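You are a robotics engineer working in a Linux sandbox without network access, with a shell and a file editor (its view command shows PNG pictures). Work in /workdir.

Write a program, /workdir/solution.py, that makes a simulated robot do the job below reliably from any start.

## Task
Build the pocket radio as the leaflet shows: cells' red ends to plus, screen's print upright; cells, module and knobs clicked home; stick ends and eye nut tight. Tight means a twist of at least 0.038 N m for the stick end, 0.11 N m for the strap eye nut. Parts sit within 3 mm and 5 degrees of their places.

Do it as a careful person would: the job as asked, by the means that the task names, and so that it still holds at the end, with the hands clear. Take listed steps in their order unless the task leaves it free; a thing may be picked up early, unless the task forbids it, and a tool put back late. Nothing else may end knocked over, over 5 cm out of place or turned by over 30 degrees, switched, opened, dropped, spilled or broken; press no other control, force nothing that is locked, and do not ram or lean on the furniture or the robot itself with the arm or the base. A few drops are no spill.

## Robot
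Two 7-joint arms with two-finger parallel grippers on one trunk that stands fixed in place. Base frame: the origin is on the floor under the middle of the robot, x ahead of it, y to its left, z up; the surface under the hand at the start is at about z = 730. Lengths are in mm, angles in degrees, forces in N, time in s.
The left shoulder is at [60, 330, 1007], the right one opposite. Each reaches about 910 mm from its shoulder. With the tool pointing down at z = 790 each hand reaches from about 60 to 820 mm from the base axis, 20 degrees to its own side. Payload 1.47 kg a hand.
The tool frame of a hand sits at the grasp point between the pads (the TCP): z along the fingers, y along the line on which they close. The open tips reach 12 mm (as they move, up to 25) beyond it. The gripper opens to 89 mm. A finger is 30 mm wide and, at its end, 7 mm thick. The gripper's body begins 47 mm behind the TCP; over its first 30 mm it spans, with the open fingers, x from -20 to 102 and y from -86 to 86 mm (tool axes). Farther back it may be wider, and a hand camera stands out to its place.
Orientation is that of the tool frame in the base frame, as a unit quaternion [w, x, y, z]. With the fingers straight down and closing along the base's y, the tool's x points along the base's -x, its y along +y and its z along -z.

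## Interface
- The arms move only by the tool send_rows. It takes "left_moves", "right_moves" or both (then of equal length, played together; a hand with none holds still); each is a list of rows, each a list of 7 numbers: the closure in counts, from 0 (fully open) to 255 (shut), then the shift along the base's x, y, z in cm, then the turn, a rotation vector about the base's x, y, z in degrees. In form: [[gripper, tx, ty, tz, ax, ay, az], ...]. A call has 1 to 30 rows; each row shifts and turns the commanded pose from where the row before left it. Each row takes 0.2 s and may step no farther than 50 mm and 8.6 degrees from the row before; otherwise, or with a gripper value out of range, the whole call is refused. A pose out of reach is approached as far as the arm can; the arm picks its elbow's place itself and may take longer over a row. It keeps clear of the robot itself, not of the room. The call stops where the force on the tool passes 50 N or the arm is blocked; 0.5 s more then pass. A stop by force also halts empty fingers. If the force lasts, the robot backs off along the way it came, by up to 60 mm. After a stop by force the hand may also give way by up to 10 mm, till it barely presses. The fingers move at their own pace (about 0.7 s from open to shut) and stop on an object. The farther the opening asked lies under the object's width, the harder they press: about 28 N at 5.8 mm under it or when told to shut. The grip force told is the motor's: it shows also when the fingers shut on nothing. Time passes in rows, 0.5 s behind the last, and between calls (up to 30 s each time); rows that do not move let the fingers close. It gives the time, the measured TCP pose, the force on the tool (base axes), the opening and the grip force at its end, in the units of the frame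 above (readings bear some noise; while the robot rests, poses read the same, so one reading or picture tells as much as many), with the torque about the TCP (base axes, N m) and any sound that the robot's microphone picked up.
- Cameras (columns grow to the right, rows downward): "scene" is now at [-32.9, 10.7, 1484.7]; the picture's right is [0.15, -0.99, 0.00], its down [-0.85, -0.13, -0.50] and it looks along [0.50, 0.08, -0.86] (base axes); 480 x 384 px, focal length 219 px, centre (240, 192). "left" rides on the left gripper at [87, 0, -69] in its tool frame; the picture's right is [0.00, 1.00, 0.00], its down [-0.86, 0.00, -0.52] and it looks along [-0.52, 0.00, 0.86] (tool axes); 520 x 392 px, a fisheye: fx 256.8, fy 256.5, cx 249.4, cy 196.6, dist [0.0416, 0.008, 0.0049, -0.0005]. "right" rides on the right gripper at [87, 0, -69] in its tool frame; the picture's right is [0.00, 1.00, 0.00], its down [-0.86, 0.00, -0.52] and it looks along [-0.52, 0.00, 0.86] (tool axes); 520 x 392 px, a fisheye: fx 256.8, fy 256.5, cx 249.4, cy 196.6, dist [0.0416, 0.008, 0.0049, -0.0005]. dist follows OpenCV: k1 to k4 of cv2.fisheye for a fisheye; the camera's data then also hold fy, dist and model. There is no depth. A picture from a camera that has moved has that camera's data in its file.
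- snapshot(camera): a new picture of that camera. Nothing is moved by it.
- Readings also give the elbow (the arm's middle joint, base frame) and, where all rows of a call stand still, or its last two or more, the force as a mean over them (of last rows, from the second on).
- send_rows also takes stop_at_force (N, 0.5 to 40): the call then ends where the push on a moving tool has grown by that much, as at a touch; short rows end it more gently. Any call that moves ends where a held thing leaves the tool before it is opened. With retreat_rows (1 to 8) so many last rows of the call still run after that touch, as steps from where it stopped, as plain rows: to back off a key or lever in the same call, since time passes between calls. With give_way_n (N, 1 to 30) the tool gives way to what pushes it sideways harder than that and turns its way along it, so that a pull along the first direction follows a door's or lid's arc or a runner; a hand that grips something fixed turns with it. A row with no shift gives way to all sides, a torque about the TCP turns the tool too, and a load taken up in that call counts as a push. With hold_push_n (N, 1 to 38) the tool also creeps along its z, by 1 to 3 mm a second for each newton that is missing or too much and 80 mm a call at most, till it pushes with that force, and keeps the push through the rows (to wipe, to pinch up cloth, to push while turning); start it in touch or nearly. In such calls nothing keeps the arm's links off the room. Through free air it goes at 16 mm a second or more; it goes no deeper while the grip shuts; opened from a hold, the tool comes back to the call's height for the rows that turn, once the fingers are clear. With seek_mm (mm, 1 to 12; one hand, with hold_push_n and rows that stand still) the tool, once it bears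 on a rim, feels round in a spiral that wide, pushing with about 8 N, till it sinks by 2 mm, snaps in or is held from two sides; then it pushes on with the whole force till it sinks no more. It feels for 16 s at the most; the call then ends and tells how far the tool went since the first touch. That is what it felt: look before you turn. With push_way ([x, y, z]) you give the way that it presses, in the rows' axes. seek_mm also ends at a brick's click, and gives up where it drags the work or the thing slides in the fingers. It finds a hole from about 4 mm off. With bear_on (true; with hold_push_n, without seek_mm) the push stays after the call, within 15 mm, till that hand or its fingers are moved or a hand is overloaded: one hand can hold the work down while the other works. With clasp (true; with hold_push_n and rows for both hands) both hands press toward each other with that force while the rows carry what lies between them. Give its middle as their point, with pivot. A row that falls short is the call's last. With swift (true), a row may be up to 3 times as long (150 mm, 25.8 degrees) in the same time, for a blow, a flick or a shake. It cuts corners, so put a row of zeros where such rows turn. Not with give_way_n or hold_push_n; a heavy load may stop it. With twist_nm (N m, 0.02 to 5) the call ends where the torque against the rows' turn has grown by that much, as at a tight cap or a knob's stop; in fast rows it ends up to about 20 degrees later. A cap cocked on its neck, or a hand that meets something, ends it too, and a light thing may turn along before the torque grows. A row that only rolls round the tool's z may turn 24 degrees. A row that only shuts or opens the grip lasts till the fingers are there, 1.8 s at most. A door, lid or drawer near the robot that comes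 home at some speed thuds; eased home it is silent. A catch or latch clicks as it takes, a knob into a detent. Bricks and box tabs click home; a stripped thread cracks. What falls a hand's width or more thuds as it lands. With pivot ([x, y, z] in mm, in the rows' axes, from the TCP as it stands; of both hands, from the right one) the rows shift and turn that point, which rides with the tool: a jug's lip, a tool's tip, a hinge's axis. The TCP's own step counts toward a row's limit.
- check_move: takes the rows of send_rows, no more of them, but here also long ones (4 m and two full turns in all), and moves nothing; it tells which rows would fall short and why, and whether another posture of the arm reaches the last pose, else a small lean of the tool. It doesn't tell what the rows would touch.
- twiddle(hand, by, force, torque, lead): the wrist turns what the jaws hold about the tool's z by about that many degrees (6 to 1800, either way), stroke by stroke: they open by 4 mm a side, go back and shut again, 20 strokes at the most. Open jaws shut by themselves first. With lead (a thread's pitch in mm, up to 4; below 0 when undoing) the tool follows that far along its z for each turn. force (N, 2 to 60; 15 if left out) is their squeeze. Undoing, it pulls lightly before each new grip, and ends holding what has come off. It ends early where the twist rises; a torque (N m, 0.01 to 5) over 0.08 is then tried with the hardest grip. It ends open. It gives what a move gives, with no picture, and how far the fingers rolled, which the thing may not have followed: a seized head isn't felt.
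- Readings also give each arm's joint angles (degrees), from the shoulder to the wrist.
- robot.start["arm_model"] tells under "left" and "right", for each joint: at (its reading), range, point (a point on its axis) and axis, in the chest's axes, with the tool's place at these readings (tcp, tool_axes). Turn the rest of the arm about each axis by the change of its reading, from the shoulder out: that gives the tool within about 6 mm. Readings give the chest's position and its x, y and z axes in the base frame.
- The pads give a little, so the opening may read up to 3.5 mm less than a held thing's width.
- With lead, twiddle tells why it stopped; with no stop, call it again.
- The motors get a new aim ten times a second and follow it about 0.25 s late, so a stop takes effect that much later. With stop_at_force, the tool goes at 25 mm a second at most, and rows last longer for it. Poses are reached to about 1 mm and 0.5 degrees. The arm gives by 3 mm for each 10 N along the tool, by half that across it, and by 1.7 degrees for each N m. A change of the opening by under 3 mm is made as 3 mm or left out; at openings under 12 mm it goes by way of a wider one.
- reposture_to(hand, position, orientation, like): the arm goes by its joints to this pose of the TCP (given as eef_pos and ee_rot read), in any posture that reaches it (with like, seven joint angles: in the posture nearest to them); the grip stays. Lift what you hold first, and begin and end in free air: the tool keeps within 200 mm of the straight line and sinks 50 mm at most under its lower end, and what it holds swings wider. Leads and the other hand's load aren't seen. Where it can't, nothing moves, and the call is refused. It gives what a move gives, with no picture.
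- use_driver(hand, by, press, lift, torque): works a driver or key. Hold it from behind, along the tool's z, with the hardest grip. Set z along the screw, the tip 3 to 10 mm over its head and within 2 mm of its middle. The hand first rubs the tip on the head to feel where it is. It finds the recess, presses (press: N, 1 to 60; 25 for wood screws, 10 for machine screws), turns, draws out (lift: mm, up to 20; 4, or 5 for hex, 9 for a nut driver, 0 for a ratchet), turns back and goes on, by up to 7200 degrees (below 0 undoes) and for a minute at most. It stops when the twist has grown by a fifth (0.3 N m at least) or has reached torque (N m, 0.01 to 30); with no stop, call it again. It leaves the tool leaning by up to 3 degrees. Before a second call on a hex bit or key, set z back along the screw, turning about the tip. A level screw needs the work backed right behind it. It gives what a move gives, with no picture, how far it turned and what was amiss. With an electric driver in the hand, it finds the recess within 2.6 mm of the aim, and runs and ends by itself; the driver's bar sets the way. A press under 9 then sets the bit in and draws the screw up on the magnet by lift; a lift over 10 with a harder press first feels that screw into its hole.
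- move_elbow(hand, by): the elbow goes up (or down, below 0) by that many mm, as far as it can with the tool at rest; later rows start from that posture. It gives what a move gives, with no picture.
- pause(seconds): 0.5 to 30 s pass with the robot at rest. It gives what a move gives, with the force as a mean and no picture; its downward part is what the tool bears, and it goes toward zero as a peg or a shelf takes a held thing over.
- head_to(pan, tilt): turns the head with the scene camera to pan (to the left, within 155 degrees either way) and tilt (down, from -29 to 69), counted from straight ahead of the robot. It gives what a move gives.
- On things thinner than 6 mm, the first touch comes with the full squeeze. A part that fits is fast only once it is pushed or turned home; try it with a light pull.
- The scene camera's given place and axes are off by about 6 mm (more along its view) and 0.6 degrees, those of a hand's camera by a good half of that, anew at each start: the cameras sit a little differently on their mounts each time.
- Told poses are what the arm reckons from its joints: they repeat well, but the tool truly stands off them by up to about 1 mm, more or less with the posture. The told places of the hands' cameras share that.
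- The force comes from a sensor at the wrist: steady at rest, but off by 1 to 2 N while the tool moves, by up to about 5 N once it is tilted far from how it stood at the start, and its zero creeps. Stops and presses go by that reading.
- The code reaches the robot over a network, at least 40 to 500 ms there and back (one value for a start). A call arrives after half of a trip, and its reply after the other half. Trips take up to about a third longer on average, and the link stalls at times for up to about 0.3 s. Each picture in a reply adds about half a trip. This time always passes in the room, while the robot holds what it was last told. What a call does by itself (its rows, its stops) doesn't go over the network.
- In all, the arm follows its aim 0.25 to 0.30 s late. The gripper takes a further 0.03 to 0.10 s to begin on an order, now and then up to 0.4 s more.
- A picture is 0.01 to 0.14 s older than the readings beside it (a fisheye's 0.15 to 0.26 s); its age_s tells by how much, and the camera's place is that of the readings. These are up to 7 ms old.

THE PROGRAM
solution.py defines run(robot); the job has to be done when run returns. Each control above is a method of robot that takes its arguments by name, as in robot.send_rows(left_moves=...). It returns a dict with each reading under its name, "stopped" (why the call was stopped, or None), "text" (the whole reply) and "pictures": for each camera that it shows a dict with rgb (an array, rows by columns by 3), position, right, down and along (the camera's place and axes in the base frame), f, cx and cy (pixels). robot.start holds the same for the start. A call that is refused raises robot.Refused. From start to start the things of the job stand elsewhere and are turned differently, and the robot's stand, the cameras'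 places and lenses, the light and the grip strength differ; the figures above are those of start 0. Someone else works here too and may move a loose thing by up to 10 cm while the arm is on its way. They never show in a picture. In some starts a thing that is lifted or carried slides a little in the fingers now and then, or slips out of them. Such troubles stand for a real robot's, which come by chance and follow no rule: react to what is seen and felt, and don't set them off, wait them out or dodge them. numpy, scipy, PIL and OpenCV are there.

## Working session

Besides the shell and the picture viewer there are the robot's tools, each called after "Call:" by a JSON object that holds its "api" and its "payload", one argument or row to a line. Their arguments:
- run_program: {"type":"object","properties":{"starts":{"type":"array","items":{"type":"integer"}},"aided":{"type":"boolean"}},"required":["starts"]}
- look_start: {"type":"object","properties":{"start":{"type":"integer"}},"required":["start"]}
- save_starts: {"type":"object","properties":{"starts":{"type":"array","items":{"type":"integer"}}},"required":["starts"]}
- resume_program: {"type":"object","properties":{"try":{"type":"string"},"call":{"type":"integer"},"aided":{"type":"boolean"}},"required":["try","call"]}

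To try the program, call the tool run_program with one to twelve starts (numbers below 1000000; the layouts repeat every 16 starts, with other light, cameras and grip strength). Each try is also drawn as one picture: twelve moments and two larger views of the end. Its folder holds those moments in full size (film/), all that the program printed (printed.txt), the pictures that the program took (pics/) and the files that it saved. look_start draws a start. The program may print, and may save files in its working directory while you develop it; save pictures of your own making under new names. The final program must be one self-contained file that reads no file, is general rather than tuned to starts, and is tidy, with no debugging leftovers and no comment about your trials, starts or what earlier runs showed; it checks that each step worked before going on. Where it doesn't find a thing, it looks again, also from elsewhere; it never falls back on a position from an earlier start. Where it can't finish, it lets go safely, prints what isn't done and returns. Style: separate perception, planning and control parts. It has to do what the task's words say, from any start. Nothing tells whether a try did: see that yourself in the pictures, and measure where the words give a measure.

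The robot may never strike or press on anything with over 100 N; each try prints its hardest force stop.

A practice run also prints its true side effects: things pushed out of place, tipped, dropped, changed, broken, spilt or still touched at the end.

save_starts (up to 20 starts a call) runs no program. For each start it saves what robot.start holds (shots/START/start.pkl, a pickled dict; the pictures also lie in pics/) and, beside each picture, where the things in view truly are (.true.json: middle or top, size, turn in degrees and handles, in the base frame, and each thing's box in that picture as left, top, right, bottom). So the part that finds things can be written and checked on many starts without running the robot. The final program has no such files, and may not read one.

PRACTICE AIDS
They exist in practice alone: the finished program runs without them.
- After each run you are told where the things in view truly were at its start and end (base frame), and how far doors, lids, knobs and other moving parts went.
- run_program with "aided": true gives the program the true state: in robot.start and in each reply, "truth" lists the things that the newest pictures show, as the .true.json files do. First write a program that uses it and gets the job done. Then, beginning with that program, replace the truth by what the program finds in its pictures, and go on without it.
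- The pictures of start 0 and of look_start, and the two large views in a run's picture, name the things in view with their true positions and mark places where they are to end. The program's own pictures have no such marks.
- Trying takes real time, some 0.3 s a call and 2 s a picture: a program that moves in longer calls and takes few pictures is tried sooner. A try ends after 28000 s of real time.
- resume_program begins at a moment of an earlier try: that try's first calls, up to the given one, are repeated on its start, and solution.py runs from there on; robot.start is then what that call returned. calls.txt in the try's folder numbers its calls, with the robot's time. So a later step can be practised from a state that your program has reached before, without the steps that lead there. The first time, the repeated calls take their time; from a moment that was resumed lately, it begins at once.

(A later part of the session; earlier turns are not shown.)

```bash
cd /workdir && cat src/b_models*.py
```

```text
# ======================================================================================
# Models of the things
# ======================================================================================

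BENCH_Z = 730.0
BOARD_Z = 741.0

# The shell's frame has its origin under the shell's middle, on the board; x points to the gimbals' side.
# A floor mark: its place, its bars and the window around it (half sizes), and the colour mix that shows it.
PLUS = [(5.6, 1.5), (1.5, 5.6)], (6.7, 6.7), (0, 1, 0)
MINUS = [(1.5, 5.6)], (4, 7.4), (0, 1, 0)
FLOOR_MARKS = [((-42.0, 25.5, 3.2), *PLUS), ((-42.0, -49.5, 3.2), *PLUS),
               ((-42.0, 50.65, 3.2), *MINUS), ((-42.0, -24.35, 3.2), *MINUS),
               ((29.3, 43.9, 3.2), [(2.4, 17.75)], (6.7, 20), (1, 0, -1)),
               ((29.3, -44.05, 3.2), [(4.0, 17.75)], (6.7, 20), (-1, 0, 1))]


def disc(diameter, x=0.0, y=0.0):
    angles = np.linspace(0, 2 * np.pi, 24 if diameter > 10 else 12, endpoint=False)
    return np.c_[x + diameter / 2 * np.cos(angles), y + diameter / 2 * np.sin(angles)]


def oblong(length, width, x=0.0, y=0.0, corner=0.0):
    angles = np.radians([0, 30, 60, 90] if corner else [45])
    return np.array([(x + sx * (length / 2 - corner) + corner * np.cos(a + k * np.pi / 2),
                      y + sy * (width / 2 - corner) + corner * np.sin(a + k * np.pi / 2))
                     for k, (sx, sy) in enumerate(((1, 1), (-1, 1), (-1, -1), (1, -1))) for a in angles])


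def spaced(length, spacing):
    """Evenly spread fractions of a length, about the spacing apart."""
    count = max(1, int(length / spacing + 0.63))
    return (np.arange(count) + 0.5) / count


class Prism:
    """A convex outline drawn out along z; with no height, it is a print or a hole in a surface."""

    def __init__(self, outline, low, high, colour=None, pose=np.eye(4), edged=True):
        self.outline, self.low, self.high = outline, low, high
        self.colour, self.pose, self.edged = colour, pose, edged
        self.sides = np.c_[np.roll(outline, -1, 0) - outline, np.zeros(len(outline))]
        self.outward = unit(np.cross(self.sides, Z))
        normals = np.vstack([self.outward, Z, -Z]) @ pose[:3, :3].T
        offsets = np.r_[(self.outward[:, :2] * outline).sum(1), high, -low] + normals @ pose[:3, 3]
        self.planes = np.c_[normals, -offsets]
        self.corners = apply(pose, [(*point, z) for z in (low, high) for point in outline])

    def clearance(self, points):
        """How far the points lie outside; below zero inside."""
        return (points @ self.planes[:, :3].T + self.planes[:, 3]).max(-1)

    def edges(self, spacing):
        """Points on the edges, each with its direction and the normals of the two faces that meet there."""
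        found = []
        for i, (corner, side, out) in enumerate(zip(self.outline, self.sides, self.outward)):
            for fraction in spaced(norm(side), spacing):
                point = corner + fraction * side[:2]
                found.append([(*point, self.high), side / spacing * spaced(norm(side), spacing)[0] * 2,
                              out if self.high > self.low else -Z, Z])
                if self.high > self.low:
                    found.append([(*point, self.low), found[-1][1], out, -Z])
            if self.high - self.low > 2.5:
                for fraction in spaced(self.high - self.low, spacing):
                    found.append([(*corner, self.low + fraction * (self.high - self.low)), Z, out, self.outward[i - 1]])
        found = np.array(found) @ self.pose[:3, :3].T
        found[:, 0] += self.pose[:3, 3]
        return found

    def skin(self, spacing):
        """Points spread over the faces, each with its normal."""
        least, size = self.outline.min(0), np.ptp(self.outline, axis=0)
        caps = [least + size * fractions for fractions in itertools.product(*(spaced(s, spacing) for s in size))]
        caps = [point for point in caps if ((point - self.outline) * self.outward[:, :2]).sum(1).max() < -0.8]
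        found = [[(*point, self.high), Z] for point in caps]
        if self.high > self.low:
            found += [[(*point, self.low), -Z] for point in caps]
        if self.high - self.low > 2.5:
            ends = np.cumsum(norm(self.sides))
            for along in spaced(ends[-1], spacing) * ends[-1]:
                i = np.searchsorted(ends, along)
                point = self.outline[i] + self.sides[i, :2] * (1 - (ends[i] - along) / norm(self.sides[i]))
                found += [[(*point, self.low + fraction * (self.high - self.low)), self.outward[i]]
                          for fraction in spaced(self.high - self.low, spacing)]
        found = np.reshape(found, (-1, 2, 3)) @ self.pose[:3, :3].T
        found[:, 0] += self.pose[:3, 3]
        return found


class Shape:
    """A thing made of prisms, with the sample points by which it is fitted to pictures."""

    def __init__(self, prisms, spacing=None):
        self.solids = [prism for prism in prisms if prism.high > prism.low]
        self.planes = np.vstack([solid.planes for solid in self.solids])
        self.firsts = np.cumsum([0] + [len(solid.planes) for solid in self.solids[:-1]])
        self.corners = np.vstack([solid.corners for solid in self.solids])
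        self.middle = (self.corners.min(0) + self.corners.max(0)) / 2
        self.radius = norm(self.corners - self.middle).max()
        self.points = np.vstack([self.corners, *(solid.corners.mean(0) for solid in self.solids)])
        if spacing:
            self.edges = np.vstack([prism.edges(spacing) for prism in prisms if prism.edged])
            self.points = np.vstack([self.points, self.edges[:, 0]])
            skin, colours = [np.zeros((0, 2, 3))], []
            for i, prism in enumerate(prisms):
                if prism.colour:
                    points = prism.skin(1.4 * spacing)
                    for cover in prisms[i + 1:]:
                        points = points[cover.clearance(points[:, 0] + 0.3 * points[:, 1]) > 0.8]
                    skin.append(points)
                    colours += [prism.colour] * len(points)
            self.skin, self.colours = np.vstack(skin), np.array(colours)

    def clearance(self, points):
        return np.min([solid.clearance(points) for solid in self.solids], 0)

    def first_hits(self, starts, ends, inset=0.0):
        """At what fraction of each stretch the shape begins, or infinity if the stretch misses it."""
        start = starts @ self.planes[:, :3].T + self.planes[:, 3] + inset
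        rate = (ends - starts) @ self.planes[:, :3].T
        crossing = -start / np.where(np.abs(rate) < 1e-9, 1e-9, rate)
        enter = np.maximum(np.maximum.reduceat(np.where(rate <= -1e-9, crossing, 0.0), self.firsts, 1), 0)
        leave = np.minimum(np.minimum.reduceat(np.where(rate > -1e-9, crossing, 1.0), self.firsts, 1), 1)
        return np.where(enter < leave, enter, np.inf).min(1)


class Thing:
    """A shape at a pose. A part also has its kind and a score for how well the pictures bore it out."""

    def __init__(self, shape, pose, kind=None, score=0.0):
        self.shape, self.pose, self.kind, self.score = shape, pose, kind, score
        self.back = inverse(pose)
        self.middle = apply(pose, shape.middle)

    def at(self, pose):
        return Thing(self.shape, pose, self.kind, self.score)

    def points(self):
        return apply(self.pose, self.shape.points)

    def clearance(self, points):
        return self.shape.clearance(apply(self.back, points))

    def hides(self, points, eye):
        return self.shape.first_hits(apply(self.back, points), apply(self.back, eye), 0.15) < 1

    def top(self, points):
        """The thing's height over each point; that of the bench where it isn't there."""
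        low, high = (apply(self.back, points * (1, 1, 0) + (0, 0, z)) for z in (BENCH_Z, BENCH_Z + 100))
        return BENCH_Z + 100 * np.maximum(1 - self.shape.first_hits(high, low), 0)

    def gap(self, others, most=30.0):
        """The smallest distance to the other things, up to a limit; below zero where they overlap."""
        own = self.points()
        for other in others:
            close = own[norm(own - other.middle) < other.shape.radius + most]
            if len(close):
                most = min(most, other.clearance(close).min(), self.clearance(other.points()).min())
        return most


# The hand, in the tool's frame.
DOWN = turn(Y, 180)
WIDEST = 88.8
PALM = Prism(oblong(46, 172, 3), -150, -47)
WRIST = Prism(disc(92), -250, -110)
HAND_CAMERA = Prism(oblong(76, 90, 64), -110, -47)
CAMERA_IN_TOOL = shift(87, 0, -69) @ turn(Z, 90) @ turn(X, -31.11)


def finger_reach(opening):
    """How far the fingertips stand beyond the TCP."""
    return np.interp(opening, [0, 8, 19, 33, 47, 68, 89], [24.6, 25.2, 25.4, 24.8, 23.3, 19.0, 12.1])


def finger_prisms(opening):
    """The two fingers with their links."""
    tip, half = finger_reach(opening), opening / 2
    return [prism for side in (1, -1) for prism in (
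        Prism(oblong(30, 40, 0, tip - 20, corner=5), -half * side - 3.5 * (side + 1), -half * side - 3.5 * (side - 1),
              pose=turn(X, 90)),
        Prism(oblong(20, 12, 0, side * (half + 6)), tip - 40, tip - 7),
        Prism(oblong(36, 20, 0, side * (half + 11)), -50, tip - 38),
        Prism(oblong(28, 42, 0, side * (half + 22)), -50, tip - 52))]


@functools.lru_cache(None)
def hand_shape(opening):
    return Shape([*finger_prisms(opening), PALM, WRIST, HAND_CAMERA], 8)

SIDES = (1, -1)
ALONG_Y = turn(X, -90)

# Things that stay where they are, in the shell's frame.
BACK_SHELL = Shape([Prism(oblong(130, 158, corner=12), 0, 7.5, "dark"), Prism(disc(4.7, 9), 30, 53.5, "steel")], 4)
JIG = Shape([Prism(outline, 0, 6.5) for a in SIDES for b in SIDES
             for outline in (oblong(6, 36, 68.8 * a, 68 * b), oblong(36, 6, 53.8 * a, 83 * b))])
STRIPS = Shape([Prism(oblong(3, 44, x, y), 0, 3) for x in (-127.5, -106.5) for y in (167, 268)]
               + [Prism(oblong(30, 7, -30, y), 0, 6.5) for y in (-181.5, -241.7)], 8)
BOARD = Shape([Prism(oblong(300, 640, -35), -30, 0)])
BENCH = Shape([Prism(oblong(1000, 1500, 230, 290), -60, BENCH_Z - BOARD_Z)])
WORK_AREA = (-22, 25, 0), (220, 455)
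MAT_LINES = [((-205, 0, -11), (-205, 330 * side, -11)) for side in SIDES] + [
    ((-200, 350 * side, -11), (120, 350 * side, -11)) for side in SIDES]
LEAFLET_PLAY = 50.0
SURROUNDINGS = Shape([Prism(oblong(400, 500, 200), -50, 330, pose=shift(148, -50, -11) @ turn(Y, 26)),
                      Prism(oblong(90, 110, 195, 315), -11, 16), Prism(oblong(400, 400, 180, 715), -11, 5)])

# The parts, each in a frame that lies as the shell's once the part is in its place.
CELL = Shape([Prism(disc(18.3), -22.1, 32.3, "green", ALONG_Y), Prism(disc(18.3), -31.3, -22.1, "red", ALONG_Y),
              Prism(disc(6), -32.4, -31.3, None, ALONG_Y, edged=False)], 3)
MODULE = Shape([Prism(oblong(33.2, 23.2), 0, 24.7, "brass")], 3)
SCREEN = Shape([Prism(oblong(21.8, 108), 0, 1.0, "board"), Prism(oblong(21.3, 51.8), 1.0, 12.7, "dark"),
                Prism(oblong(16.5, 46.6), 12.7, 12.7, "display"), Prism(oblong(7.9, 9.7, 0, -15), 12.7, 12.7, "dark")]
               + [prism for side in SIDES for prism in (
                   Prism(oblong(11, 11, 0, 44 * side), 1.0, 7.7, "steel"),
                   Prism(disc(5.5, 0, 44 * side), 7.7, 25.3, "steel"),
                   Prism(disc(4.4, 0, 32 * side), 1.0, 1.0))], 3)
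FACE_SHELL = Shape([Prism(oblong(129.8, 157.8, corner=11.2), 0, 25.9, "white"),
                    Prism(oblong(16.6, 47.6, -12), 25.9, 25.9),
                    Prism(oblong(42, 29, 24.5, corner=4), 25.9, 38, "grey"),
                    Prism(disc(10, 34), 38, 38, "white"), Prism(disc(6.8, 9), 38, 38)]
                   + [Prism(disc(size, x, 44 * side), 25.9, 25.9)
                      for side in SIDES for size, x in ((39.4, 29), (8.5, -12))], 6)
KNOB = Shape([Prism(disc(15.6), 0, 12.4, "orange")], 2)
STICK_END = Shape([Prism(disc(12.5), 0, 17.5, "steel")], 2)
EYE_NUT = Shape([Prism(disc(16.4), 0, 10.1, "brass"), Prism(disc(14, 0, 16.8), -1.4, 1.4, "brass", turn(X, 90))]
                + [Prism(disc(8.6, 0, 16.8), z, z, None, turn(X, 90)) for z in (-1.4, 1.4)], 2)


def gimbal_shape(colour):
    return Shape([Prism(oblong(45.9, 45.9, corner=3), 0, 26.2, "dark"), Prism(disc(38.2), 26.2, 30.6, colour),
                  Prism(disc(31.1), 30.6, 30.6, "dark"), Prism(disc(7), 30.6, 39, None, edged=False),
                  Prism(disc(3.8), 39, 48, "steel")]
                 + [Prism(disc(3.8, 19 * a, 19 * b), 26.8, 26.8) for a in SIDES for b in SIDES], 4)


# Colours against the board's wood, as log(red / green), log(blue / green) and log brightness: mean and spread.
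COLOURS = {"wood": ((0.0, 0.0, -0.03), (0.03, 0.04, 0.2)), "mat": ((-0.32, 0.16, -0.12), (0.055, 0.045, 0.25)),
           "red": ((0.85, 0.12, -0.6), (0.3, 0.12, 0.45)), "green": ((-0.78, -0.35, -0.4), (0.2, 0.13, 0.33)),
           "blue": ((-0.55, 0.75, -0.65), (0.15, 0.18, 0.55)), "orange": ((0.38, -0.36, -0.33), (0.12, 0.19, 0.37)),
           "brass": ((0.06, -0.4, -0.35), (0.1, 0.22, 0.4)), "white": ((-0.14, 0.24, 0.4), (0.04, 0.055, 0.2)),
           "grey": ((-0.13, 0.25, -0.32), (0.04, 0.06, 0.25)), "steel": ((-0.11, 0.2, 0.0), (0.06, 0.08, 0.35)),
           "display": ((-0.2, 0.15, 0.22), (0.045, 0.06, 0.16)), "board": ((-0.52, -0.04, -0.75), (0.19, 0.11, 0.33)),
           "dark": ((-0.1, 0.19, -0.95), (0.13, 0.16, 0.4))}

UPRIGHT = np.eye(4)
LYING = turn(Y, 90)
ROUND = 30


@dataclasses.dataclass(eq=False)
class Kind:
    """A sort of part.

    colours, blob: what gives it away in a picture, and the width of that patch.
    sure: the score from which a fit counts as the part.
    rests: the orientations in which it can lie, each with the turn about the vertical after which it looks the same.
    symmetry: the turn about its own z after which it fits its seat again.
    grips: the ways to hold it that leave room for the fingers in the radio, each as the place of the
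        fingertips' middle, the turn of the jaws about z, and the width.
    bore: the diameter of a hole that alone tells its bottom from its top.
    ribbed: whether ribs alone tell its top from its other sides.
    """

    name: str
    shape: Shape
    colours: tuple
    blob: int
    sure: float
    rests: list
    symmetry: int
    grips: list
    bore: float = 0.0
    ribbed: bool = False


def gimbal_kind(name, colour):
    return Kind(name, gimbal_shape(colour), (colour, "dark"), 22, 0.45, [(UPRIGHT, 90), (LYING, 360)], 90,
                [((0, 0, 18), 90, 46)])


# From the largest to the smallest.
KINDS = {kind.name: kind for kind in (
    Kind("face shell", FACE_SHELL, ("white",), 60, 0.45, [(UPRIGHT, 360)], 360,
         [((24.5, 0, 28), 90, 46), ((24.5, 0, 29), 0, 30)]),
    Kind("screen board", SCREEN, ("display", "board"), 26, 0.42, [(UPRIGHT, 360), (turn(Y, 92), 360), (turn(Y, -92), 360)], 360,
         [((0, y, z), 90, 21.3) for y in (-20, 20) for z in (3.5, 6.5)]),
    gimbal_kind("pitch gimbal", "blue"),
    gimbal_kind("throttle gimbal", "red"),
    Kind("cell", CELL, ("green",), 18, 0.45, [(UPRIGHT, 360)], 360, [((0, 0, -5), 90, 18.3)]),
    Kind("link module", MODULE, ("brass",), 15, 0.42, [(UPRIGHT, 180), (LYING, 180)], 180,
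         [((0, 0, 12), 0, 23.5)], ribbed=True),
    Kind("eye nut", EYE_NUT, ("brass",), 8, 0.47,
         [(LYING @ turn(Z, roll), 360) for roll in (0, 60, 120)] + [(turn(Y, 115) @ turn(Z, 90), 360), (UPRIGHT, 180)],
         ROUND, [((0, 0, 2.5), 0, 16.4)]),
    Kind("knob", KNOB, ("orange",), 7, 0.42, [(UPRIGHT, 0), (LYING, 180)], ROUND,
         [((0, 0, 2.5), 0, 15.8)], bore=6.0),
    Kind("stick end", STICK_END, ("steel",), 7, 0.47, [(LYING, 180), (UPRIGHT, 0)], ROUND,
         [((0, 0, 5), 0, 12.5)], bore=3.8))}


@dataclasses.dataclass(eq=False)
class Step:
    """One part's way into the radio.

    seat: where its origin ends, in the shell's frame.
    rim: how high over the seat it can first hit something.
    caught: from how high over the seat it is guided, and may be pushed or turned home.
    push: the force that clicks it home. thread: the pitch and the twist that makes it tight.
    """

    name: str
    kind: Kind
    seat: tuple
    rim: float
    caught: float
    push: float = 0.0
    thread: tuple = ()


# In the leaflet's order.
STEPS = (
    Step("left cell", KINDS["cell"], (-42, 38.3, 14), 14, 9, push=22),
    Step("right cell", KINDS["cell"], (-42, -37.8, 14), 14, 9, push=22),
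    Step("link module", KINDS["link module"], (35.5, 0, 3), 10, 5.5, push=26),
    Step("screen board", KINDS["screen board"], (-12, 0, 18), 9, 2.2),
    Step("throttle gimbal", KINDS["throttle gimbal"], (29, 44, 3), 12, 2.2),
    Step("pitch gimbal", KINDS["pitch gimbal"], (29, -44, 3), 12, 2.2),
    Step("face shell", KINDS["face shell"], (0, 0, 8), 24, 2.0),
    Step("eye nut", KINDS["eye nut"], (9, 0, 46), 8, 6.6, thread=(0.8, 0.16)),
    Step("left knob", KINDS["knob"], (-12, 44, 36), 8, 5.2, push=24),
    Step("right knob", KINDS["knob"], (-12, -44, 36), 8, 5.2, push=24),
    Step("left stick end", KINDS["stick end"], (29, 44, 44), 8, 5.2, thread=(0.7, 0.06)),
    Step("right stick end", KINDS["stick end"], (29, -44, 44), 8, 5.2, thread=(0.7, 0.06)))
```

```bash
cd /workdir && cat src/c_view.py src/d_calib.py src/e_fit.py
```

```text
# ======================================================================================
# Perception
# ======================================================================================

class View:
    """One picture with the pose of its camera and, for a hand's camera, of the tool."""

    def __init__(self, picture, tool_position=None, opening=0.0, mount=CAMERA_IN_TOOL):
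        self.rgb = np.asarray(picture["rgb"], np.float32)
        self.focal = np.array([picture["f"], picture.get("fy", picture["f"])])
        self.centre = np.array([picture["cx"], picture["cy"]])
        self.distortion = picture.get("dist")
        self.camera = np.eye(4)
        self.camera[:3] = np.transpose([picture[key] for key in ("right", "down", "along", "position")])
        self.tensors = {0: edge_tensor(self.rgb)}
        self.tints, self.ground, self.likeness = None, None, {}
        if tool_position is not None:
            self.tool = placed(self.camera @ inverse(CAMERA_IN_TOOL), tool_position)
            self.camera = self.tool @ mount
            self.gripper = Thing(Shape([PALM, *finger_prisms(opening)]), self.tool)

    def project(self, points, camera=None):
        local = apply(inverse(self.camera if camera is None else camera), points)
        if self.distortion is None:
            return self.centre + self.focal * local[..., :2] / np.maximum(local[..., 2:], 1.0)
        radius = norm(local[..., :2]) + 1e-9
        angle = np.arctan2(radius, local[..., 2])
        bent = angle * np.polyval([*self.distortion[::-1], 1.0], angle ** 2)
        return self.centre + self.focal * local[..., :2] * (bent / radius)[..., None]

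    def scale_at(self, point):
        """Pixels for each mm at that point."""
        return self.focal[0] / norm(point - self.camera[:3, 3])

    def tensor(self, blur=0):
        """The edge tensor, smeared over so many pixels for a rough search."""
        if blur not in self.tensors:
            self.tensors[blur] = cv2.GaussianBlur(self.tensors[0], (0, 0), blur) * np.hypot(1, blur)
        return self.tensors[blur]

    def balance(self, site):
        """Takes the board's wood nearby as the measure for all colours, since glare and shade vary."""
        spots = apply(site, [(x, y, 0) for x in range(-180, 111, 8) for y in range(-312, 313, 8)
                             if abs(x) > 75 or abs(y) > 90])
        pixels = self.project(spots[in_sight(self, spots)])
        if len(pixels) < 60:
            pixels = np.mgrid[60:460:8, 20:200:8].reshape(2, -1).T
        logs = np.log(cv2.GaussianBlur(self.rgb, (0, 0), 0.7) + 10)
        colours = sample(logs, pixels[None])[0]
        warmth = colours[:, 0] - colours[:, 2]
        woody = (colours[:, 0] > colours[:, 1]) & (colours[:, 1] > colours[:, 2] + 0.09)
        woody &= warmth > 0.53 * np.percentile(np.r_[warmth[woody], 0], 80)
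        woody |= woody.sum() < 40
        usual = np.median(colours[woody], 0)
        woody &= np.abs(colours - usual).max(1) < 0.45
        sums = np.zeros((len(logs) // 8 + 1, logs.shape[1] // 8 + 1, 4), np.float32)
        np.add.at(sums, tuple(pixels[woody, ::-1].astype(int).T // 8), np.c_[colours - usual, woody][woody])
        sums = cv2.resize(cv2.GaussianBlur(sums, (0, 0), 4), logs.shape[1::-1])
        logs -= usual + sums[..., :3] / (sums[..., 3:] + 0.01)
        self.tints = logs @ np.float32([[1, 0, 1 / 3], [-1, -1, 1 / 3], [0, 1, 1 / 3]])
        self.ground = self.density(*COLOURS["wood"]) + self.density(*COLOURS["mat"]) + 2.0
        for ends in MAT_LINES:
            spots = apply(site, np.linspace(*ends, 40))
            spots = spots[in_sight(self, spots)]
            if len(spots) > 8:
                mat = np.median(sample(self.tints, self.project(spots)[None])[0], 0)
                if mat[0] < -0.18 and mat[2] > -0.6:
                    self.ground += 0.4 * self.density(mat, COLOURS["mat"][1])

    def density(self, mean, spread):
        mean, spread = np.float32([mean, spread])
        return np.exp(-0.5 * (((self.tints - mean) / spread) ** 2).sum(2)) / spread.prod()

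    def colour(self, name):
        """Per pixel, from 0 to 1, how much more it looks like this colour than like the ground."""
        if name not in self.likeness:
            own = self.density(*COLOURS[name])
            self.likeness[name] = own / (own + self.ground)
        return self.likeness[name]

    def flattened(self, frame, half, scale, image=None):
        """The picture laid on the frame's xy plane: rows run along its x, columns along its y."""
        xs, ys = (np.arange(-round(h * scale), round(h * scale) + 1) / scale for h in half)
        points = apply(frame, np.stack(np.broadcast_arrays(xs[:, None], ys[None], 0.0), -1))
        return sample(self.rgb if image is None else image, self.project(points))


def sample(image, pixels):
    pixels = np.asarray(pixels, np.float32)
    return cv2.remap(image, pixels[..., 0], pixels[..., 1], cv2.INTER_LINEAR)


def peak(response):
    """The highest value of a response map and its place, from the map's middle, finer than a cell."""
    cell = np.array(np.unravel_index(response.argmax(), response.shape))
    place = cell - (np.array(response.shape) - 1) / 2
    if (cell == 0).any() or (cell == np.array(response.shape) - 1).any():
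        return -1.0, place
    for axis, step in enumerate(np.eye(2, dtype=int)):
        before, top, after = (response[tuple(cell + k * step)] for k in (-1, 0, 1))
        place[axis] += 0.5 * (before - after) / min(before - 2 * top + after, -1e-9)
    return float(response.max()), place


def find_shell(view, guess, half):
    """The dark back shell on its light board, within a window around the guess: its pose and a score."""
    template = np.ones((91, 105), np.float32)
    template[12:-12, 12:-12] = 0
    best = -1.0, guess
    for yaw in range(-30, 31, 5):
        frame = guess @ turn(Z, yaw)
        patch = view.flattened(frame @ shift(z=6), np.add(half, (90, 104)), 0.5) @ np.float32([1, 0, -0.7])
        patch = np.log(np.maximum(patch, 0) + 25)
        contrast = cv2.matchTemplate(patch, template, cv2.TM_CCOEFF) / template.var() / template.size
        score, offset = peak(cv2.matchTemplate(patch, template, cv2.TM_CCOEFF_NORMED) * np.tanh(np.abs(contrast) * 2))
        best = max(best, (score, frame @ shift(*2 * offset)), key=lambda match: match[0])
    return best[::-1]


def mark_template(bars, half, scale):
    """A picture of a mark that is made of centred bars, each given by its half sizes."""
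    xs, ys = (np.abs(np.arange(-round(h * scale), round(h * scale) + 1)) for h in half)
    ink = [np.outer(np.clip(a * scale - xs + 0.5, 0, 1), np.clip(b * scale - ys + 0.5, 0, 1)) for a, b in bars]
    return cv2.GaussianBlur(np.max(ink, 0).astype(np.float32), (0, 0), 0.45 * scale)


def match_mark(view, shell, mark, reach, scale=3):
    """How well a floor mark fits at each offset from the place where the shell's pose puts it."""
    place, bars, half, tint = mark
    patch = view.flattened(shell @ shift(*place), np.add(half, reach), scale) @ np.float32(tint)
    if sum(tint) == 0:
        patch = cv2.GaussianBlur(patch - np.median(patch), (0, 0), 0.5 * scale)
        patch = np.maximum(patch - 0.15 * patch.max(), 0)
    return cv2.matchTemplate(patch, mark_template(bars, half, scale), cv2.TM_CCOEFF_NORMED)


def see_marks(view, shell, reach):
    """The floor marks that the view shows, as places on the shell and their pixels."""
    joint = sum(np.maximum(match_mark(view, shell, mark, reach, 1.5), 0) ** 2 for mark in FLOOR_MARKS)
    shell = shell @ shift(*peak(joint)[1] / 1.5)
    places, pixels = [], []
    for mark in FLOOR_MARKS:
        score, offset = peak(match_mark(view, shell, mark, 3))
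        if score > 0.72:
            places.append(mark[0])
            pixels.append(view.project(apply(shell @ shift(*offset / 3), mark[0])))
    return np.reshape(places, (-1, 3)), np.reshape(pixels, (-1, 2))


def calibrate(views, shell):
    """Fits a hand camera's mount and the back shell's pose to the floor marks in several views.

    Returns the mount, the shell's pose and how many marks bear them out.
    """
    def unpack(x):
        return nudged(CAMERA_IN_TOOL, x[:6]), shell @ shift(x[6], x[7]) @ turn(Z, x[8])

    def misses(x):
        mount, pose = unpack(x)
        slack = x[9:].reshape(-1, 6)
        return np.concatenate([view.project(apply(pose, places), nudged(view.tool, give) @ mount) - pixels
                               for view, give, (places, pixels) in zip(views, slack, seen)])

    spread = np.r_[[5.0] * 3, [0.6] * 3, 50, 50, 10, np.tile([0.35] * 3 + [0.06] * 3, len(views))]
    x = np.zeros(len(spread))
    for reach in (22, 4):
        seen = [see_marks(view, unpack(x)[1], reach) for view in views]
        x = least_squares(lambda x: np.r_[misses(x).ravel() / 0.2, x / spread], x, loss="soft_l1", x_scale=spread).x
        for view in views:
            view.camera = view.tool @ unpack(x)[0]
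    return *unpack(x), int((norm(misses(x)) < 0.6).sum())


def edge_tensor(rgb):
    """Per pixel, how strongly the colour changes in each direction, apart from the local brightness."""
    mixed = rgb @ np.float32([[0.33, 1.1, 0.0], [0.34, -1.1, 1.0], [0.33, 0.0, -1.0]])
    mixed = cv2.GaussianBlur(mixed, (0, 0), 0.6)
    level = cv2.GaussianBlur(mixed[..., 0], (0, 0), 7)[..., None] + 25
    gx, gy = (cv2.Sobel(mixed, cv2.CV_32F, *order, ksize=3, scale=1 / 8) / level for order in ((1, 0), (0, 1)))
    return np.dstack([(gx * gx).sum(2), (gx * gy).sum(2), (gy * gy).sum(2)])


def edge_strength(tensor, pixels, normals):
    """The strength of edges that run square to the normals; pixels is (points, samples, 2)."""
    xx, xy, yy = np.moveaxis(sample(tensor, pixels), -1, 0)
    nx, ny = normals.astype(np.float32).T[..., None]
    across = xx * nx * nx + 2 * xy * nx * ny + yy * ny * ny
    return np.sqrt(np.maximum(2 * across - xx - yy, 0))


def in_sight(view, points, blockers=()):
    """Which points lie in the picture and are not hidden by the gripper or the blockers."""
    pixels = view.project(points)
    height, width = view.rgb.shape[:2]
    seen = ((pixels > 4) & (pixels < (width - 5, height - 5))).all(1) & (norm(pixels - view.centre) < 290)
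    for thing in [*blockers, view.gripper]:
        seen[seen] = ~thing.hides(points[seen], view.camera[:3, 3])
    return seen


def outline_in(view, thing, blockers=()):
    """The thing's visible edge points, with their pixels, their normals in the picture and their weights."""
    point, tangent, first, second = np.moveaxis(thing.shape.edges, 1, 0)
    sight = unit(apply(thing.back, view.camera[:3, 3]) - point)
    facing = np.sort([(sight * first).sum(1), (sight * second).sum(1)], 0)
    rim = (facing[0] <= 0) & (facing[1] > 0)
    crease = (facing[0] > 0) & ((first * second).sum(1) < 0.5)
    chosen = np.flatnonzero(rim | crease)
    chosen = chosen[in_sight(view, apply(thing.pose, point[chosen]), [thing, *blockers])]
    points = apply(thing.pose, point[chosen])
    pixels = view.project(points)
    along = view.project(apply(thing.pose, point[chosen] + tangent[chosen])) - pixels
    return points, pixels, unit(along) @ [[0, 1], [-1, 0]], norm(along) * np.where(rim[chosen], 1.0, 0.5)


def edge_offsets(view, pixels, normals, reach):
    """How far along each normal the likeliest edge lies, and how clear it is, from 0 to 1."""
    steps = np.arange(-reach - 0.5, reach + 0.6, 0.5)
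    profile = edge_strength(view.tensor(), pixels[:, None] + steps[:, None] * normals[:, None], normals)
    before, here, after = profile[:, :-2], profile[:, 1:-1], profile[:, 2:]
    merit = np.sqrt(here) * np.exp(-(steps[1:-1] / reach) ** 2) * (here > before) * (here >= after)
    best = np.arange(len(pixels)), merit.argmax(1)
    bend = np.minimum(before - 2 * here + after, -1e-9)[best]
    offsets = steps[1:-1][best[1]] + 0.25 * np.clip((before - after)[best] / bend, -1, 1)
    return offsets, np.tanh(here[best] / 0.06) ** 2 * (merit[best] > 0)


def refine(thing, views, frame, spread, blockers=(), reaches=(4, 3, 2, 1.5)):
    """The thing, moved until its edges lie on those of the views, with its score.

    The spread tells how far its pose may be off, in shifts and turns along the frame's axes.
    """
    axes = np.kron(np.eye(2), frame[:3, :3])
    about, start, step = frame[:3, 3], thing.pose, np.zeros(6)
    for reach in reaches:
        slopes, offsets, weights = [np.zeros((0, 6))], [], []
        for view in views:
            points, pixels, normals, weight = outline_in(view, thing, blockers)
            if len(points):
                offset, clarity = edge_offsets(view, pixels, normals, reach)
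                pull = np.transpose([((view.project(points + 0.1 * axis) - pixels) * normals).sum(1) * 10
                                     for axis in (X, Y, Z)])
                slopes.append(np.c_[pull, np.radians(np.cross(points - about, pull))] @ axes)
                offsets += [*offset]
                weights += [*(weight * clarity)]
        slopes, offsets, change = np.vstack(slopes), np.array(offsets), np.zeros(6)
        for _ in range(4):
            trust = weights / (1 + ((offsets - slopes @ change) / (0.35 * reach)) ** 2)
            change = np.linalg.solve((slopes.T * trust) @ slopes + np.diag(np.power(spread, -2.0)),
                                     (slopes.T * trust) @ offsets - step * np.power(spread, -2.0))
        step += change
        thing = thing.at(nudged(start, axes @ step, about))
    thing.score = agreement(thing, views, blockers)[0]
    return thing


def slides_in(view, thing, shifts):
    return view.project(thing.middle + shifts) - view.project(thing.middle)


def colour_samples(thing, views, blockers=(), shifts=np.zeros((1, 3))):
    """For each of the thing's colours, how much its visible spots look like it at each shift of the pose."""
    shape, samples = thing.shape, {}
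    skin, outward = apply(thing.pose, shape.skin[:, 0]), shape.skin[:, 1] @ thing.pose[:3, :3].T
    for view in views:
        chosen = np.flatnonzero((unit(view.camera[:3, 3] - skin) * outward).sum(1) > 0.25)
        chosen = chosen[in_sight(view, skin[chosen], [thing, *blockers])]
        for name in set(shape.colours[chosen]):
            pixels = view.project(skin[chosen[shape.colours[chosen] == name]])[:, None] + slides_in(view, thing, shifts)
            samples.setdefault(name, []).append(sample(view.colour(name), pixels))
    return {name: np.vstack(parts) for name, parts in samples.items()}


def agreement(thing, views, blockers=(), shifts=np.zeros((1, 3)), slack=0.0):
    """How well the views bear out the thing's edges and colours at each shift of its pose, from 0 to 1."""
    edges, most = np.zeros(len(shifts)), 5.0
    for view in views:
        _, pixels, normals, weights = outline_in(view, thing, blockers)
        if len(pixels):
            tensor = view.tensor(round(0.5 * slack * view.scale_at(thing.middle)))
            strengths = edge_strength(tensor, pixels[:, None] + slides_in(view, thing, shifts), normals)
            edges, most = edges + weights @ np.tanh(strengths / 0.06), most + weights.sum()
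    colours = list(colour_samples(thing, views, blockers, shifts).values())
    if not colours:
        return np.zeros(len(shifts))
    return 0.6 * edges / most + 0.4 * np.average([c.mean(0) for c in colours], 0, [len(c) ** 0.5 for c in colours])
```

```bash
cd /workdir && cat src/f_find.py src/f_marks.py
```

```text
def on_bench(site, points, margin=0.0):
    centre, half = WORK_AREA
    return (np.abs(apply(inverse(site), points) - centre)[..., :2] < np.add(half, margin)).all(-1)


def candidates(kind, views, site, centre, half, lift=0.0):
    """The places within a window where the kind's colours gather in a blob of its size, each with its strength."""
    frame = placed(site, (*centre[:2], BOARD_Z + lift + kind.shape.middle[2]))
    half = np.add(half, 2 * kind.blob) // 2 * 2
    cells = np.stack(np.meshgrid(*(np.arange(-h, h + 1, 8.0) for h in half), [0.0], indexing="ij"), -1)
    points = apply(frame, cells.reshape(-1, 3))
    totals, cover = 0.0, 0.02
    for view in views:
        weight = in_sight(view, points) * on_bench(site, points, 8) * unit(view.camera[:3, 3] - points)[:, 2] ** 4
        maps = np.dstack([view.flattened(frame, half, 0.5, view.colour(name)) for name in kind.colours])
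        weight = cv2.resize(weight.reshape(cells.shape[:2]), maps.shape[1::-1])[..., None]
        totals, cover = totals + weight * maps, cover + weight
    main, *beside = np.moveaxis(totals / cover, -1, 0)
    inner, outer = (cv2.GaussianBlur(main, (0, 0), kind.blob * factor) for factor in (0.35, 0.9))
    response = inner - outer
    for layer in beside:
        response *= np.tanh(cv2.GaussianBlur(layer, (0, 0), 0.6 * kind.blob) / 0.05)
    tops = np.argwhere((response >= cv2.dilate(response, np.ones((kind.blob | 1,) * 2))) & (response > 0.015))
    return [(apply(frame, (*top * 2 - half, 0)), response[tuple(top)]) for top in tops
            if (np.abs(top * 2 - half) <= half - 2 * kind.blob + 2).all()]


def ground_under(points, supports):
    return np.max([thing.top(points) for thing in supports], 0)


def restings(shape, orientation, place, supports):
    """The poses in which the shape could lie about this place: level, or leaning where the ground steps."""
    pose = shift(*place[:2]) @ orientation @ shift(*-shape.middle)
    points = apply(pose, shape.edges[:, 0])
    points = points[points[:, 2] < points[:, 2].min() + 6]
    slopes = np.mgrid[-0.45:0.46:0.05, -0.45:0.46:0.05].reshape(2, -1).T
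    found = {}
    nearby = np.vstack([points + 6 * offset for offset in (0 * X, X, -X, Y, -Y)])
    for heights in ground_under(nearby, supports).reshape(5, -1):
        choice = slopes if np.ptp(heights) > 0.1 else np.zeros((1, 2))
        lifts = ((heights - points[:, 2]) - choice @ (points - place)[:, :2].T).max(1)
        best = np.argmin(lifts + 0.5 * norm(choice))
        lean = swing(Z, np.r_[-choice[best], 1])
        key = (*np.round(lean / 8), round(lifts[best] / 4))
        found.setdefault(key, nudged(pose, np.r_[0, 0, lifts[best], lean], np.r_[place[:2], 0]))
    return list(found.values())


def best_guess(thing, poses, views, blockers, slack, lifts=(0,)):
    """The thing at each of the poses, shifted to where it roughly fits the views; the best first."""
    steps = np.arange(-5, 6) * max(slack * 0.7, 1.6)
    shifts = np.array(list(itertools.product(steps, steps, lifts)))
    guesses = []
    for pose in poses:
        scores = agreement(thing.at(pose), views, blockers, shifts, slack)
        guesses.append(Thing(thing.shape, shift(*shifts[scores.argmax()]) @ pose, thing.kind, scores.max()))
    return sorted(guesses, key=lambda guess: -guess.score)


def examine(kind, views, place, supports, blockers, rough):
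    """The likeliest pose of a part near this place. On rough ground, other heights and leans are tried as well."""
    shape, slack = kind.shape, max(kind.shape.radius / 12, 1.5)
    poses = [pose for rest, period in kind.rests for yaw in range(0, max(period, 1), 10 if shape.radius > 20 else 20)
             for pose in restings(shape, turn(Z, yaw) @ rest, place, supports)]
    thing = Thing(shape, UPRIGHT, kind)
    guesses = best_guess(thing, poses, views, blockers, slack)[:5]
    if shape is SCREEN:
        slid = [guess.pose @ shift(y=y) for guess in guesses for y in (-36, -18, 0, 18, 36)]
        guesses = best_guess(thing, slid, views, blockers, slack)[:5]
    if rough:
        poses = [nudged(guess.pose, np.r_[0, 0, 0, lean, 0], guess.middle)
                 for guess in best_guess(thing, poses, views, blockers, slack, (-14, -7, 0, 7, 14))[:4]
                 for lean in np.r_[[(1, 1)], disc(24)[::3], disc(50)[1::3]]]
        guesses += best_guess(thing, poses, views, blockers, slack, (-4, 0, 4))[:5]
    fits = [settle(guess, views, blockers, slack) for guess in guesses]
    return settle(max(fits, key=lambda fit: fit.score + 0.015 * is_level(fit)), views, blockers)


def is_level(thing):
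    return np.abs(thing.pose[2, :3]).max() > 0.9999


def levelled(thing):
    """The thing as it would lie on level ground: its steepest axis vertical."""
    axes = thing.pose[:3, :3].T
    steepest = axes[np.abs(axes[:, 2]).argmax()]
    return thing.at(nudged(thing.pose, np.r_[0, 0, 0, swing(steepest * np.sign(steepest[2]), Z)], thing.middle))


def settle(thing, views, blockers, slack=1.0):
    """Refines the pose of a lying part. Its height and lean are left alone if it is level or seen only once."""
    scale = max(view.scale_at(thing.middle) for view in views)
    spread = [3, 3, 0.01, 0.01, 0.01, 12] if is_level(thing) or len(views) < 2 else [3, 3, 2, 6, 6, 12]
    reaches = np.geomspace(max(1.5 * slack * scale, 2.5), 1.5, 5).round(1)
    thing = refine(thing, views, shift(*thing.middle), spread, blockers, reaches)
    if thing.shape is CELL:
        across, along = thing.pose[:3, :2].T
        thing = thing.at(nudged(thing.pose, np.r_[0, 0, 0, swing(across, unit(np.cross(along, Z)))]))
    return thing


def fit_in_hand(thing, view):
    """The pose of a held part. Of a small one, the view tells only how far it has slid down."""
    radius = thing.shape.radius
    spread = (3, 0.3, 2, 0.2, 3, 0.2) if radius > 36 else (0.03, 0.03, 2, 0.03, 3 if radius > 30 else 0.03, 0.03)
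    fits = [refine(thing.at(shift(z=-slide) @ thing.pose), [view], view.tool @ shift(z=20), spread, reaches=(8, 5, 3, 2, 1.5))
            for slide in (0, 3, 6, 9, -3)]
    return max(fits, key=lambda fit: fit.score - 0.006 * norm(fit.middle - thing.middle))


def clutter(thing, views):
    """From 0 to 1, how far the picture around a part shows the part's own colour instead of the ground."""
    values = [np.ones(1)]
    for view in views:
        hull = cv2.convexHull(view.project(thing.points()).astype(np.float32))
        outside = np.ones(view.rgb.shape[:2], np.uint8)
        cv2.fillConvexPoly(outside, np.round(16 * hull).astype(np.int32), 0, cv2.LINE_8, 4)
        distance = cv2.distanceTransform(outside, cv2.DIST_L2, 3)
        ring = (distance > 1.5) & (distance < 1.5 + 4 * view.scale_at(thing.middle))
        values.append((view.colour(thing.kind.colours[0])[ring] + 2 / view.ground[ring]) / 2)
    return np.concatenate(values).mean()


def trueness(thing, views, blockers):
    """From 0 to 1, how well a part shows the colours that give its kind away."""
    samples = colour_samples(thing, views, blockers)
    return min((samples[name].mean() for name in thing.kind.colours if name in samples), default=0.0)


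def exposure(thing, views, blockers):
    """What share of the thing's outline in the views is not hidden by the blockers."""
    plain, whole = (sum(outline_in(view, thing, hiding)[3].sum() for view in views) for hiding in (blockers, []))
    return plain / (whole + 1e-9)


def overlaps(thing, others):
    """Whether a part would stick in one of the others; the hollow face shell may lie over built-in parts."""
    return thing.gap([other for other in others if thing.shape is not FACE_SHELL or other.kind is None], 0) < -3


def best_views(views, place, blockers):
    """Up to three views that show a place best."""
    around = np.r_[place[None], place + np.c_[disc(10), np.full(12, 4)]]
    merits = [in_sight(view, around, blockers).mean() ** 2 * view.scale_at(place) for view in views]
    return [views[i] for i in np.argsort(merits)[::-1][:3] if merits[i] > 0.15 * max(merits)]


class World:
    """What is known of the workplace: its fixed things, the radio as built so far and the loose parts.

    ghosts: fits that a closer look didn't bear out. wanted: the kind that is searched for most keenly.
    lenience: by how much its score may fall short. strayed: whether it may have come to lie on the radio.
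    """

    def __init__(self, site):
        self.site = site
        self.strips, self.jig = Thing(STRIPS, site), Thing(JIG, site)
        self.floor = [Thing(BENCH, site), Thing(BOARD, site), self.strips, self.jig]
        self.surroundings = Thing(SURROUNDINGS, site)
        self.radio, self.loose, self.ghosts = [Thing(BACK_SHELL, site)], [], []
        self.wanted, self.lenience, self.strayed = None, 0.0, False

    def expect(self, kind):
        """Turns to the next part."""
        self.wanted, self.lenience, self.strayed = kind, 0.0, False
        self.surroundings = Thing(SURROUNDINGS, self.site)

    def seat(self, step):
        return self.radio[0].pose @ shift(*step.seat)

    def track(self, views, blockers=()):
        """Follows the radio, which has some play in its jig, by the outline of its upper shell."""
        shell = next((thing for thing in self.radio if thing.shape is FACE_SHELL), self.radio[0])
        blockers = [self.jig, *blockers, *(thing for thing in self.radio if thing is not shell)]
        if exposure(shell, views, blockers) < 0.15:
            return
        spread = 1, 1, 0.01, 0.01, 0.01, 0.5
        fit = refine(shell, views, shell.pose, spread, blockers)
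        if fit.score < 0.7:
            guess = best_guess(shell, [nudged(shell.pose, np.r_[0, 0, 0, yaw * Z]) for yaw in (0, -2, 2, -4, 4)],
                               views, blockers, 2.5)[0]
            pushed = refine(guess, views, guess.pose, spread, blockers)
            fit = pushed if pushed.score > max(fit.score + 0.15, 0.7) else fit
        if fit.score > 0.55:
            self.radio = [thing.at(fit.pose @ shell.back @ thing.pose) for thing in self.radio]

    def allow_for(self, thing):
        """A part that lies close to where the leaflet may stand shows that it stands farther back."""
        self.surroundings = Thing(SURROUNDINGS, self.site)
        overlap = 15 - thing.gap([self.surroundings], 15)
        self.surroundings = Thing(SURROUNDINGS, self.site @ shift(min(overlap, LEAFLET_PLAY) * self.strayed))

    def on_ground(self, thing, spot):
        """The thing, moved without turning until it rests over the spot."""
        thing = thing.at(shift(*spot - thing.middle) @ thing.pose)
        points = thing.points()
        return thing.at(shift(z=(ground_under(points, self.floor + self.radio) - points[:, 2]).max()) @ thing.pose)

    def dropped(self, thing):
        """The thing as it will lie once it is let go."""
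        return self.on_ground(levelled(thing), thing.middle)

    def lacking(self, kind, loose=None):
        """How many parts of the kind are neither built in nor known to lie somewhere."""
        known = self.radio + (self.loose if loose is None else loose)
        return sum(step.kind is kind for step in STEPS) - sum(thing.kind is kind for thing in known)

    def others(self, thing):
        return self.radio + [other for other in self.loose if other is not thing]

    def near(self, place, things, reach):
        return [thing for thing in things if norm((thing.middle - place)[:2]) < reach + thing.shape.radius]

    def review(self, views, suspect):
        """Finds the suspect anew, and the parts around it if they have been moved."""
        hints = [suspect]
        for thing in self.near(suspect.middle, self.loose, 120):
            blockers = self.others(thing)
            seeing = [view for view in views if in_sight(view, thing.middle[None], blockers)[0]]
            if thing is not suspect and seeing and settle(thing, seeing, blockers).score < thing.kind.sure:
                hints.append(thing)
        self.loose = [thing for thing in self.loose if thing not in hints]
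        self.search(views, suspect.middle, (140, 140), hints)

    def search(self, views, centre, half, hints=()):
        """Adds the lacking parts that the views show within a window; the hints are tried first.

        A small part is tried as each of the small kinds, so that the best explanation wins.
        """
        known, fits = self.loose, []
        for kind in KINDS.values():
            count = max(self.lacking(kind, known), int(kind.symmetry == ROUND and self.lacking(kind, []) > 0))
            wanted = kind is self.wanted
            larger = [thing for thing in self.loose if thing in known or thing.shape.radius > 1.6 * kind.shape.radius]
            places = self.places(kind, views, centre, half, hints, self.radio + larger) if count > 0 else []
            for place in places[:count + (10 if wanted else 3)]:
                fit = self.try_place(kind, views, place, self.radio + larger)
                if fit and fit.score > kind.sure - wanted * self.lenience:
                    fits.append(fit)
                    count -= int(fit.score > kind.sure + 0.13)
                if count == 0:
                    break
            self.loose = []
            for fit in sorted(known + fits, key=lambda fit: fit.kind.sure - fit.score):
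                if self.lacking(fit.kind) > 0 and (fit in known or not overlaps(fit, self.loose)):
                    self.loose.append(fit)

    def is_astray(self, kind):
        return self.strayed and kind is self.wanted

    def barred(self, kind, things):
        """The things on or in which a part of the kind cannot lie."""
        if self.is_astray(kind):
            return [Thing(SURROUNDINGS, self.site @ shift(LEAFLET_PLAY))]
        return [self.jig, self.surroundings, *things]

    def places(self, kind, views, centre, half, hints, things):
        """Where a part of the kind may lie, the likeliest place first."""
        blobs = candidates(kind, views, self.site, centre, half)
        for lift in (18, 36) if self.is_astray(kind) else ():
            blobs += [blob for blob in candidates(kind, views, self.site, centre, half, lift)
                      if not self.is_free(blob[0], things)]
        places = [hint.middle for hint in hints if hint.kind is kind]
        ghosts, barred = [ghost.middle for ghost in self.ghosts if ghost.kind is kind], self.barred(kind, things)
        for place, _ in sorted(blobs, key=lambda blob: -blob[1]):
            if all(norm((place - other)[:2]) > 9 for other in places + ghosts) and self.is_free(place, barred):
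                places.append(place)
        return places

    def try_place(self, kind, views, place, things):
        """The part near a place if it lies free there, sticks in no other thing and is mostly in plain view."""
        blockers = self.near(place, things, 70 + kind.shape.radius)
        views = best_views(views, place, blockers)
        if not views:
            return None
        beneath = self.near(place, things, 0.5 * kind.shape.radius) if self.is_astray(kind) else []
        fit = examine(kind, views, place, self.floor + beneath, blockers, bool(beneath))
        if self.is_free(fit.middle, things):
            fit.score -= 0.6 * clutter(fit, views)
        else:
            fit.score -= 0.45 - 0.37 * trueness(fit, views, blockers)
        barred = self.barred(kind, things)
        free = self.is_free(fit.middle, barred) and not overlaps(fit, self.floor[:2] + barred + things[1:])
        return fit if free and exposure(fit, views, blockers) > 0.5 else None

    def is_free(self, place, things):
        column = np.array([(*place[:2], z) for z in range(735, 780, 8)])
        return on_bench(self.site, place) and all(thing.clearance(column).min() > 1 for thing in things)


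def telling_face(thing):
    """The frame of the face that tells which way up a part is, with z pointing out of it."""
    return thing.pose @ (shift(z=thing.shape.corners[:, 2].max()) if thing.kind.ribbed else turn(X, 180))


def marking(thing, view):
    """How clearly the telling face shows its ribs or its bore, 1 being borderline; None if it isn't in view."""
    face, size = telling_face(thing), thing.shape.corners.max(0)[:2]
    if unit(view.camera[:3, 3] - face[:3, 3]) @ face[:3, 2] < 0.4 or not in_sight(view, face[None, :3, 3])[0]:
        return None
    if thing.kind.ribbed:
        profile = np.log(view.flattened(face, size - 2.5, 3).mean(2) + 10).mean(0, keepdims=True)
        return (profile - cv2.GaussianBlur(profile, (0, 0), 5))[:, 3:-3].std() / 0.02
    patch = cv2.GaussianBlur(view.flattened(face, size + 2, 3, view.tints)[..., 2], (0, 0), 1.0)
    ring = np.round(3 * disc(thing.kind.bore / 2 + size[0])).astype(int)
    dip = np.min([np.roll(patch, step, (0, 1)) for step in ring], 0, initial=-0.1) - patch
    middle = len(patch) // 2
    return dip[middle - 5:middle + 6, middle - 5:middle + 6].max() / 0.23


def lookalikes(thing):
    """The poses of a part that have the same outline as this one."""
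    middle = thing.shape.middle
    angles = (0, 90, 180, 270) if thing.kind.ribbed else (0, 180)
    return [thing.at(thing.pose @ shift(*middle) @ turn(X, angle) @ shift(*-middle)) for angle in angles]
```

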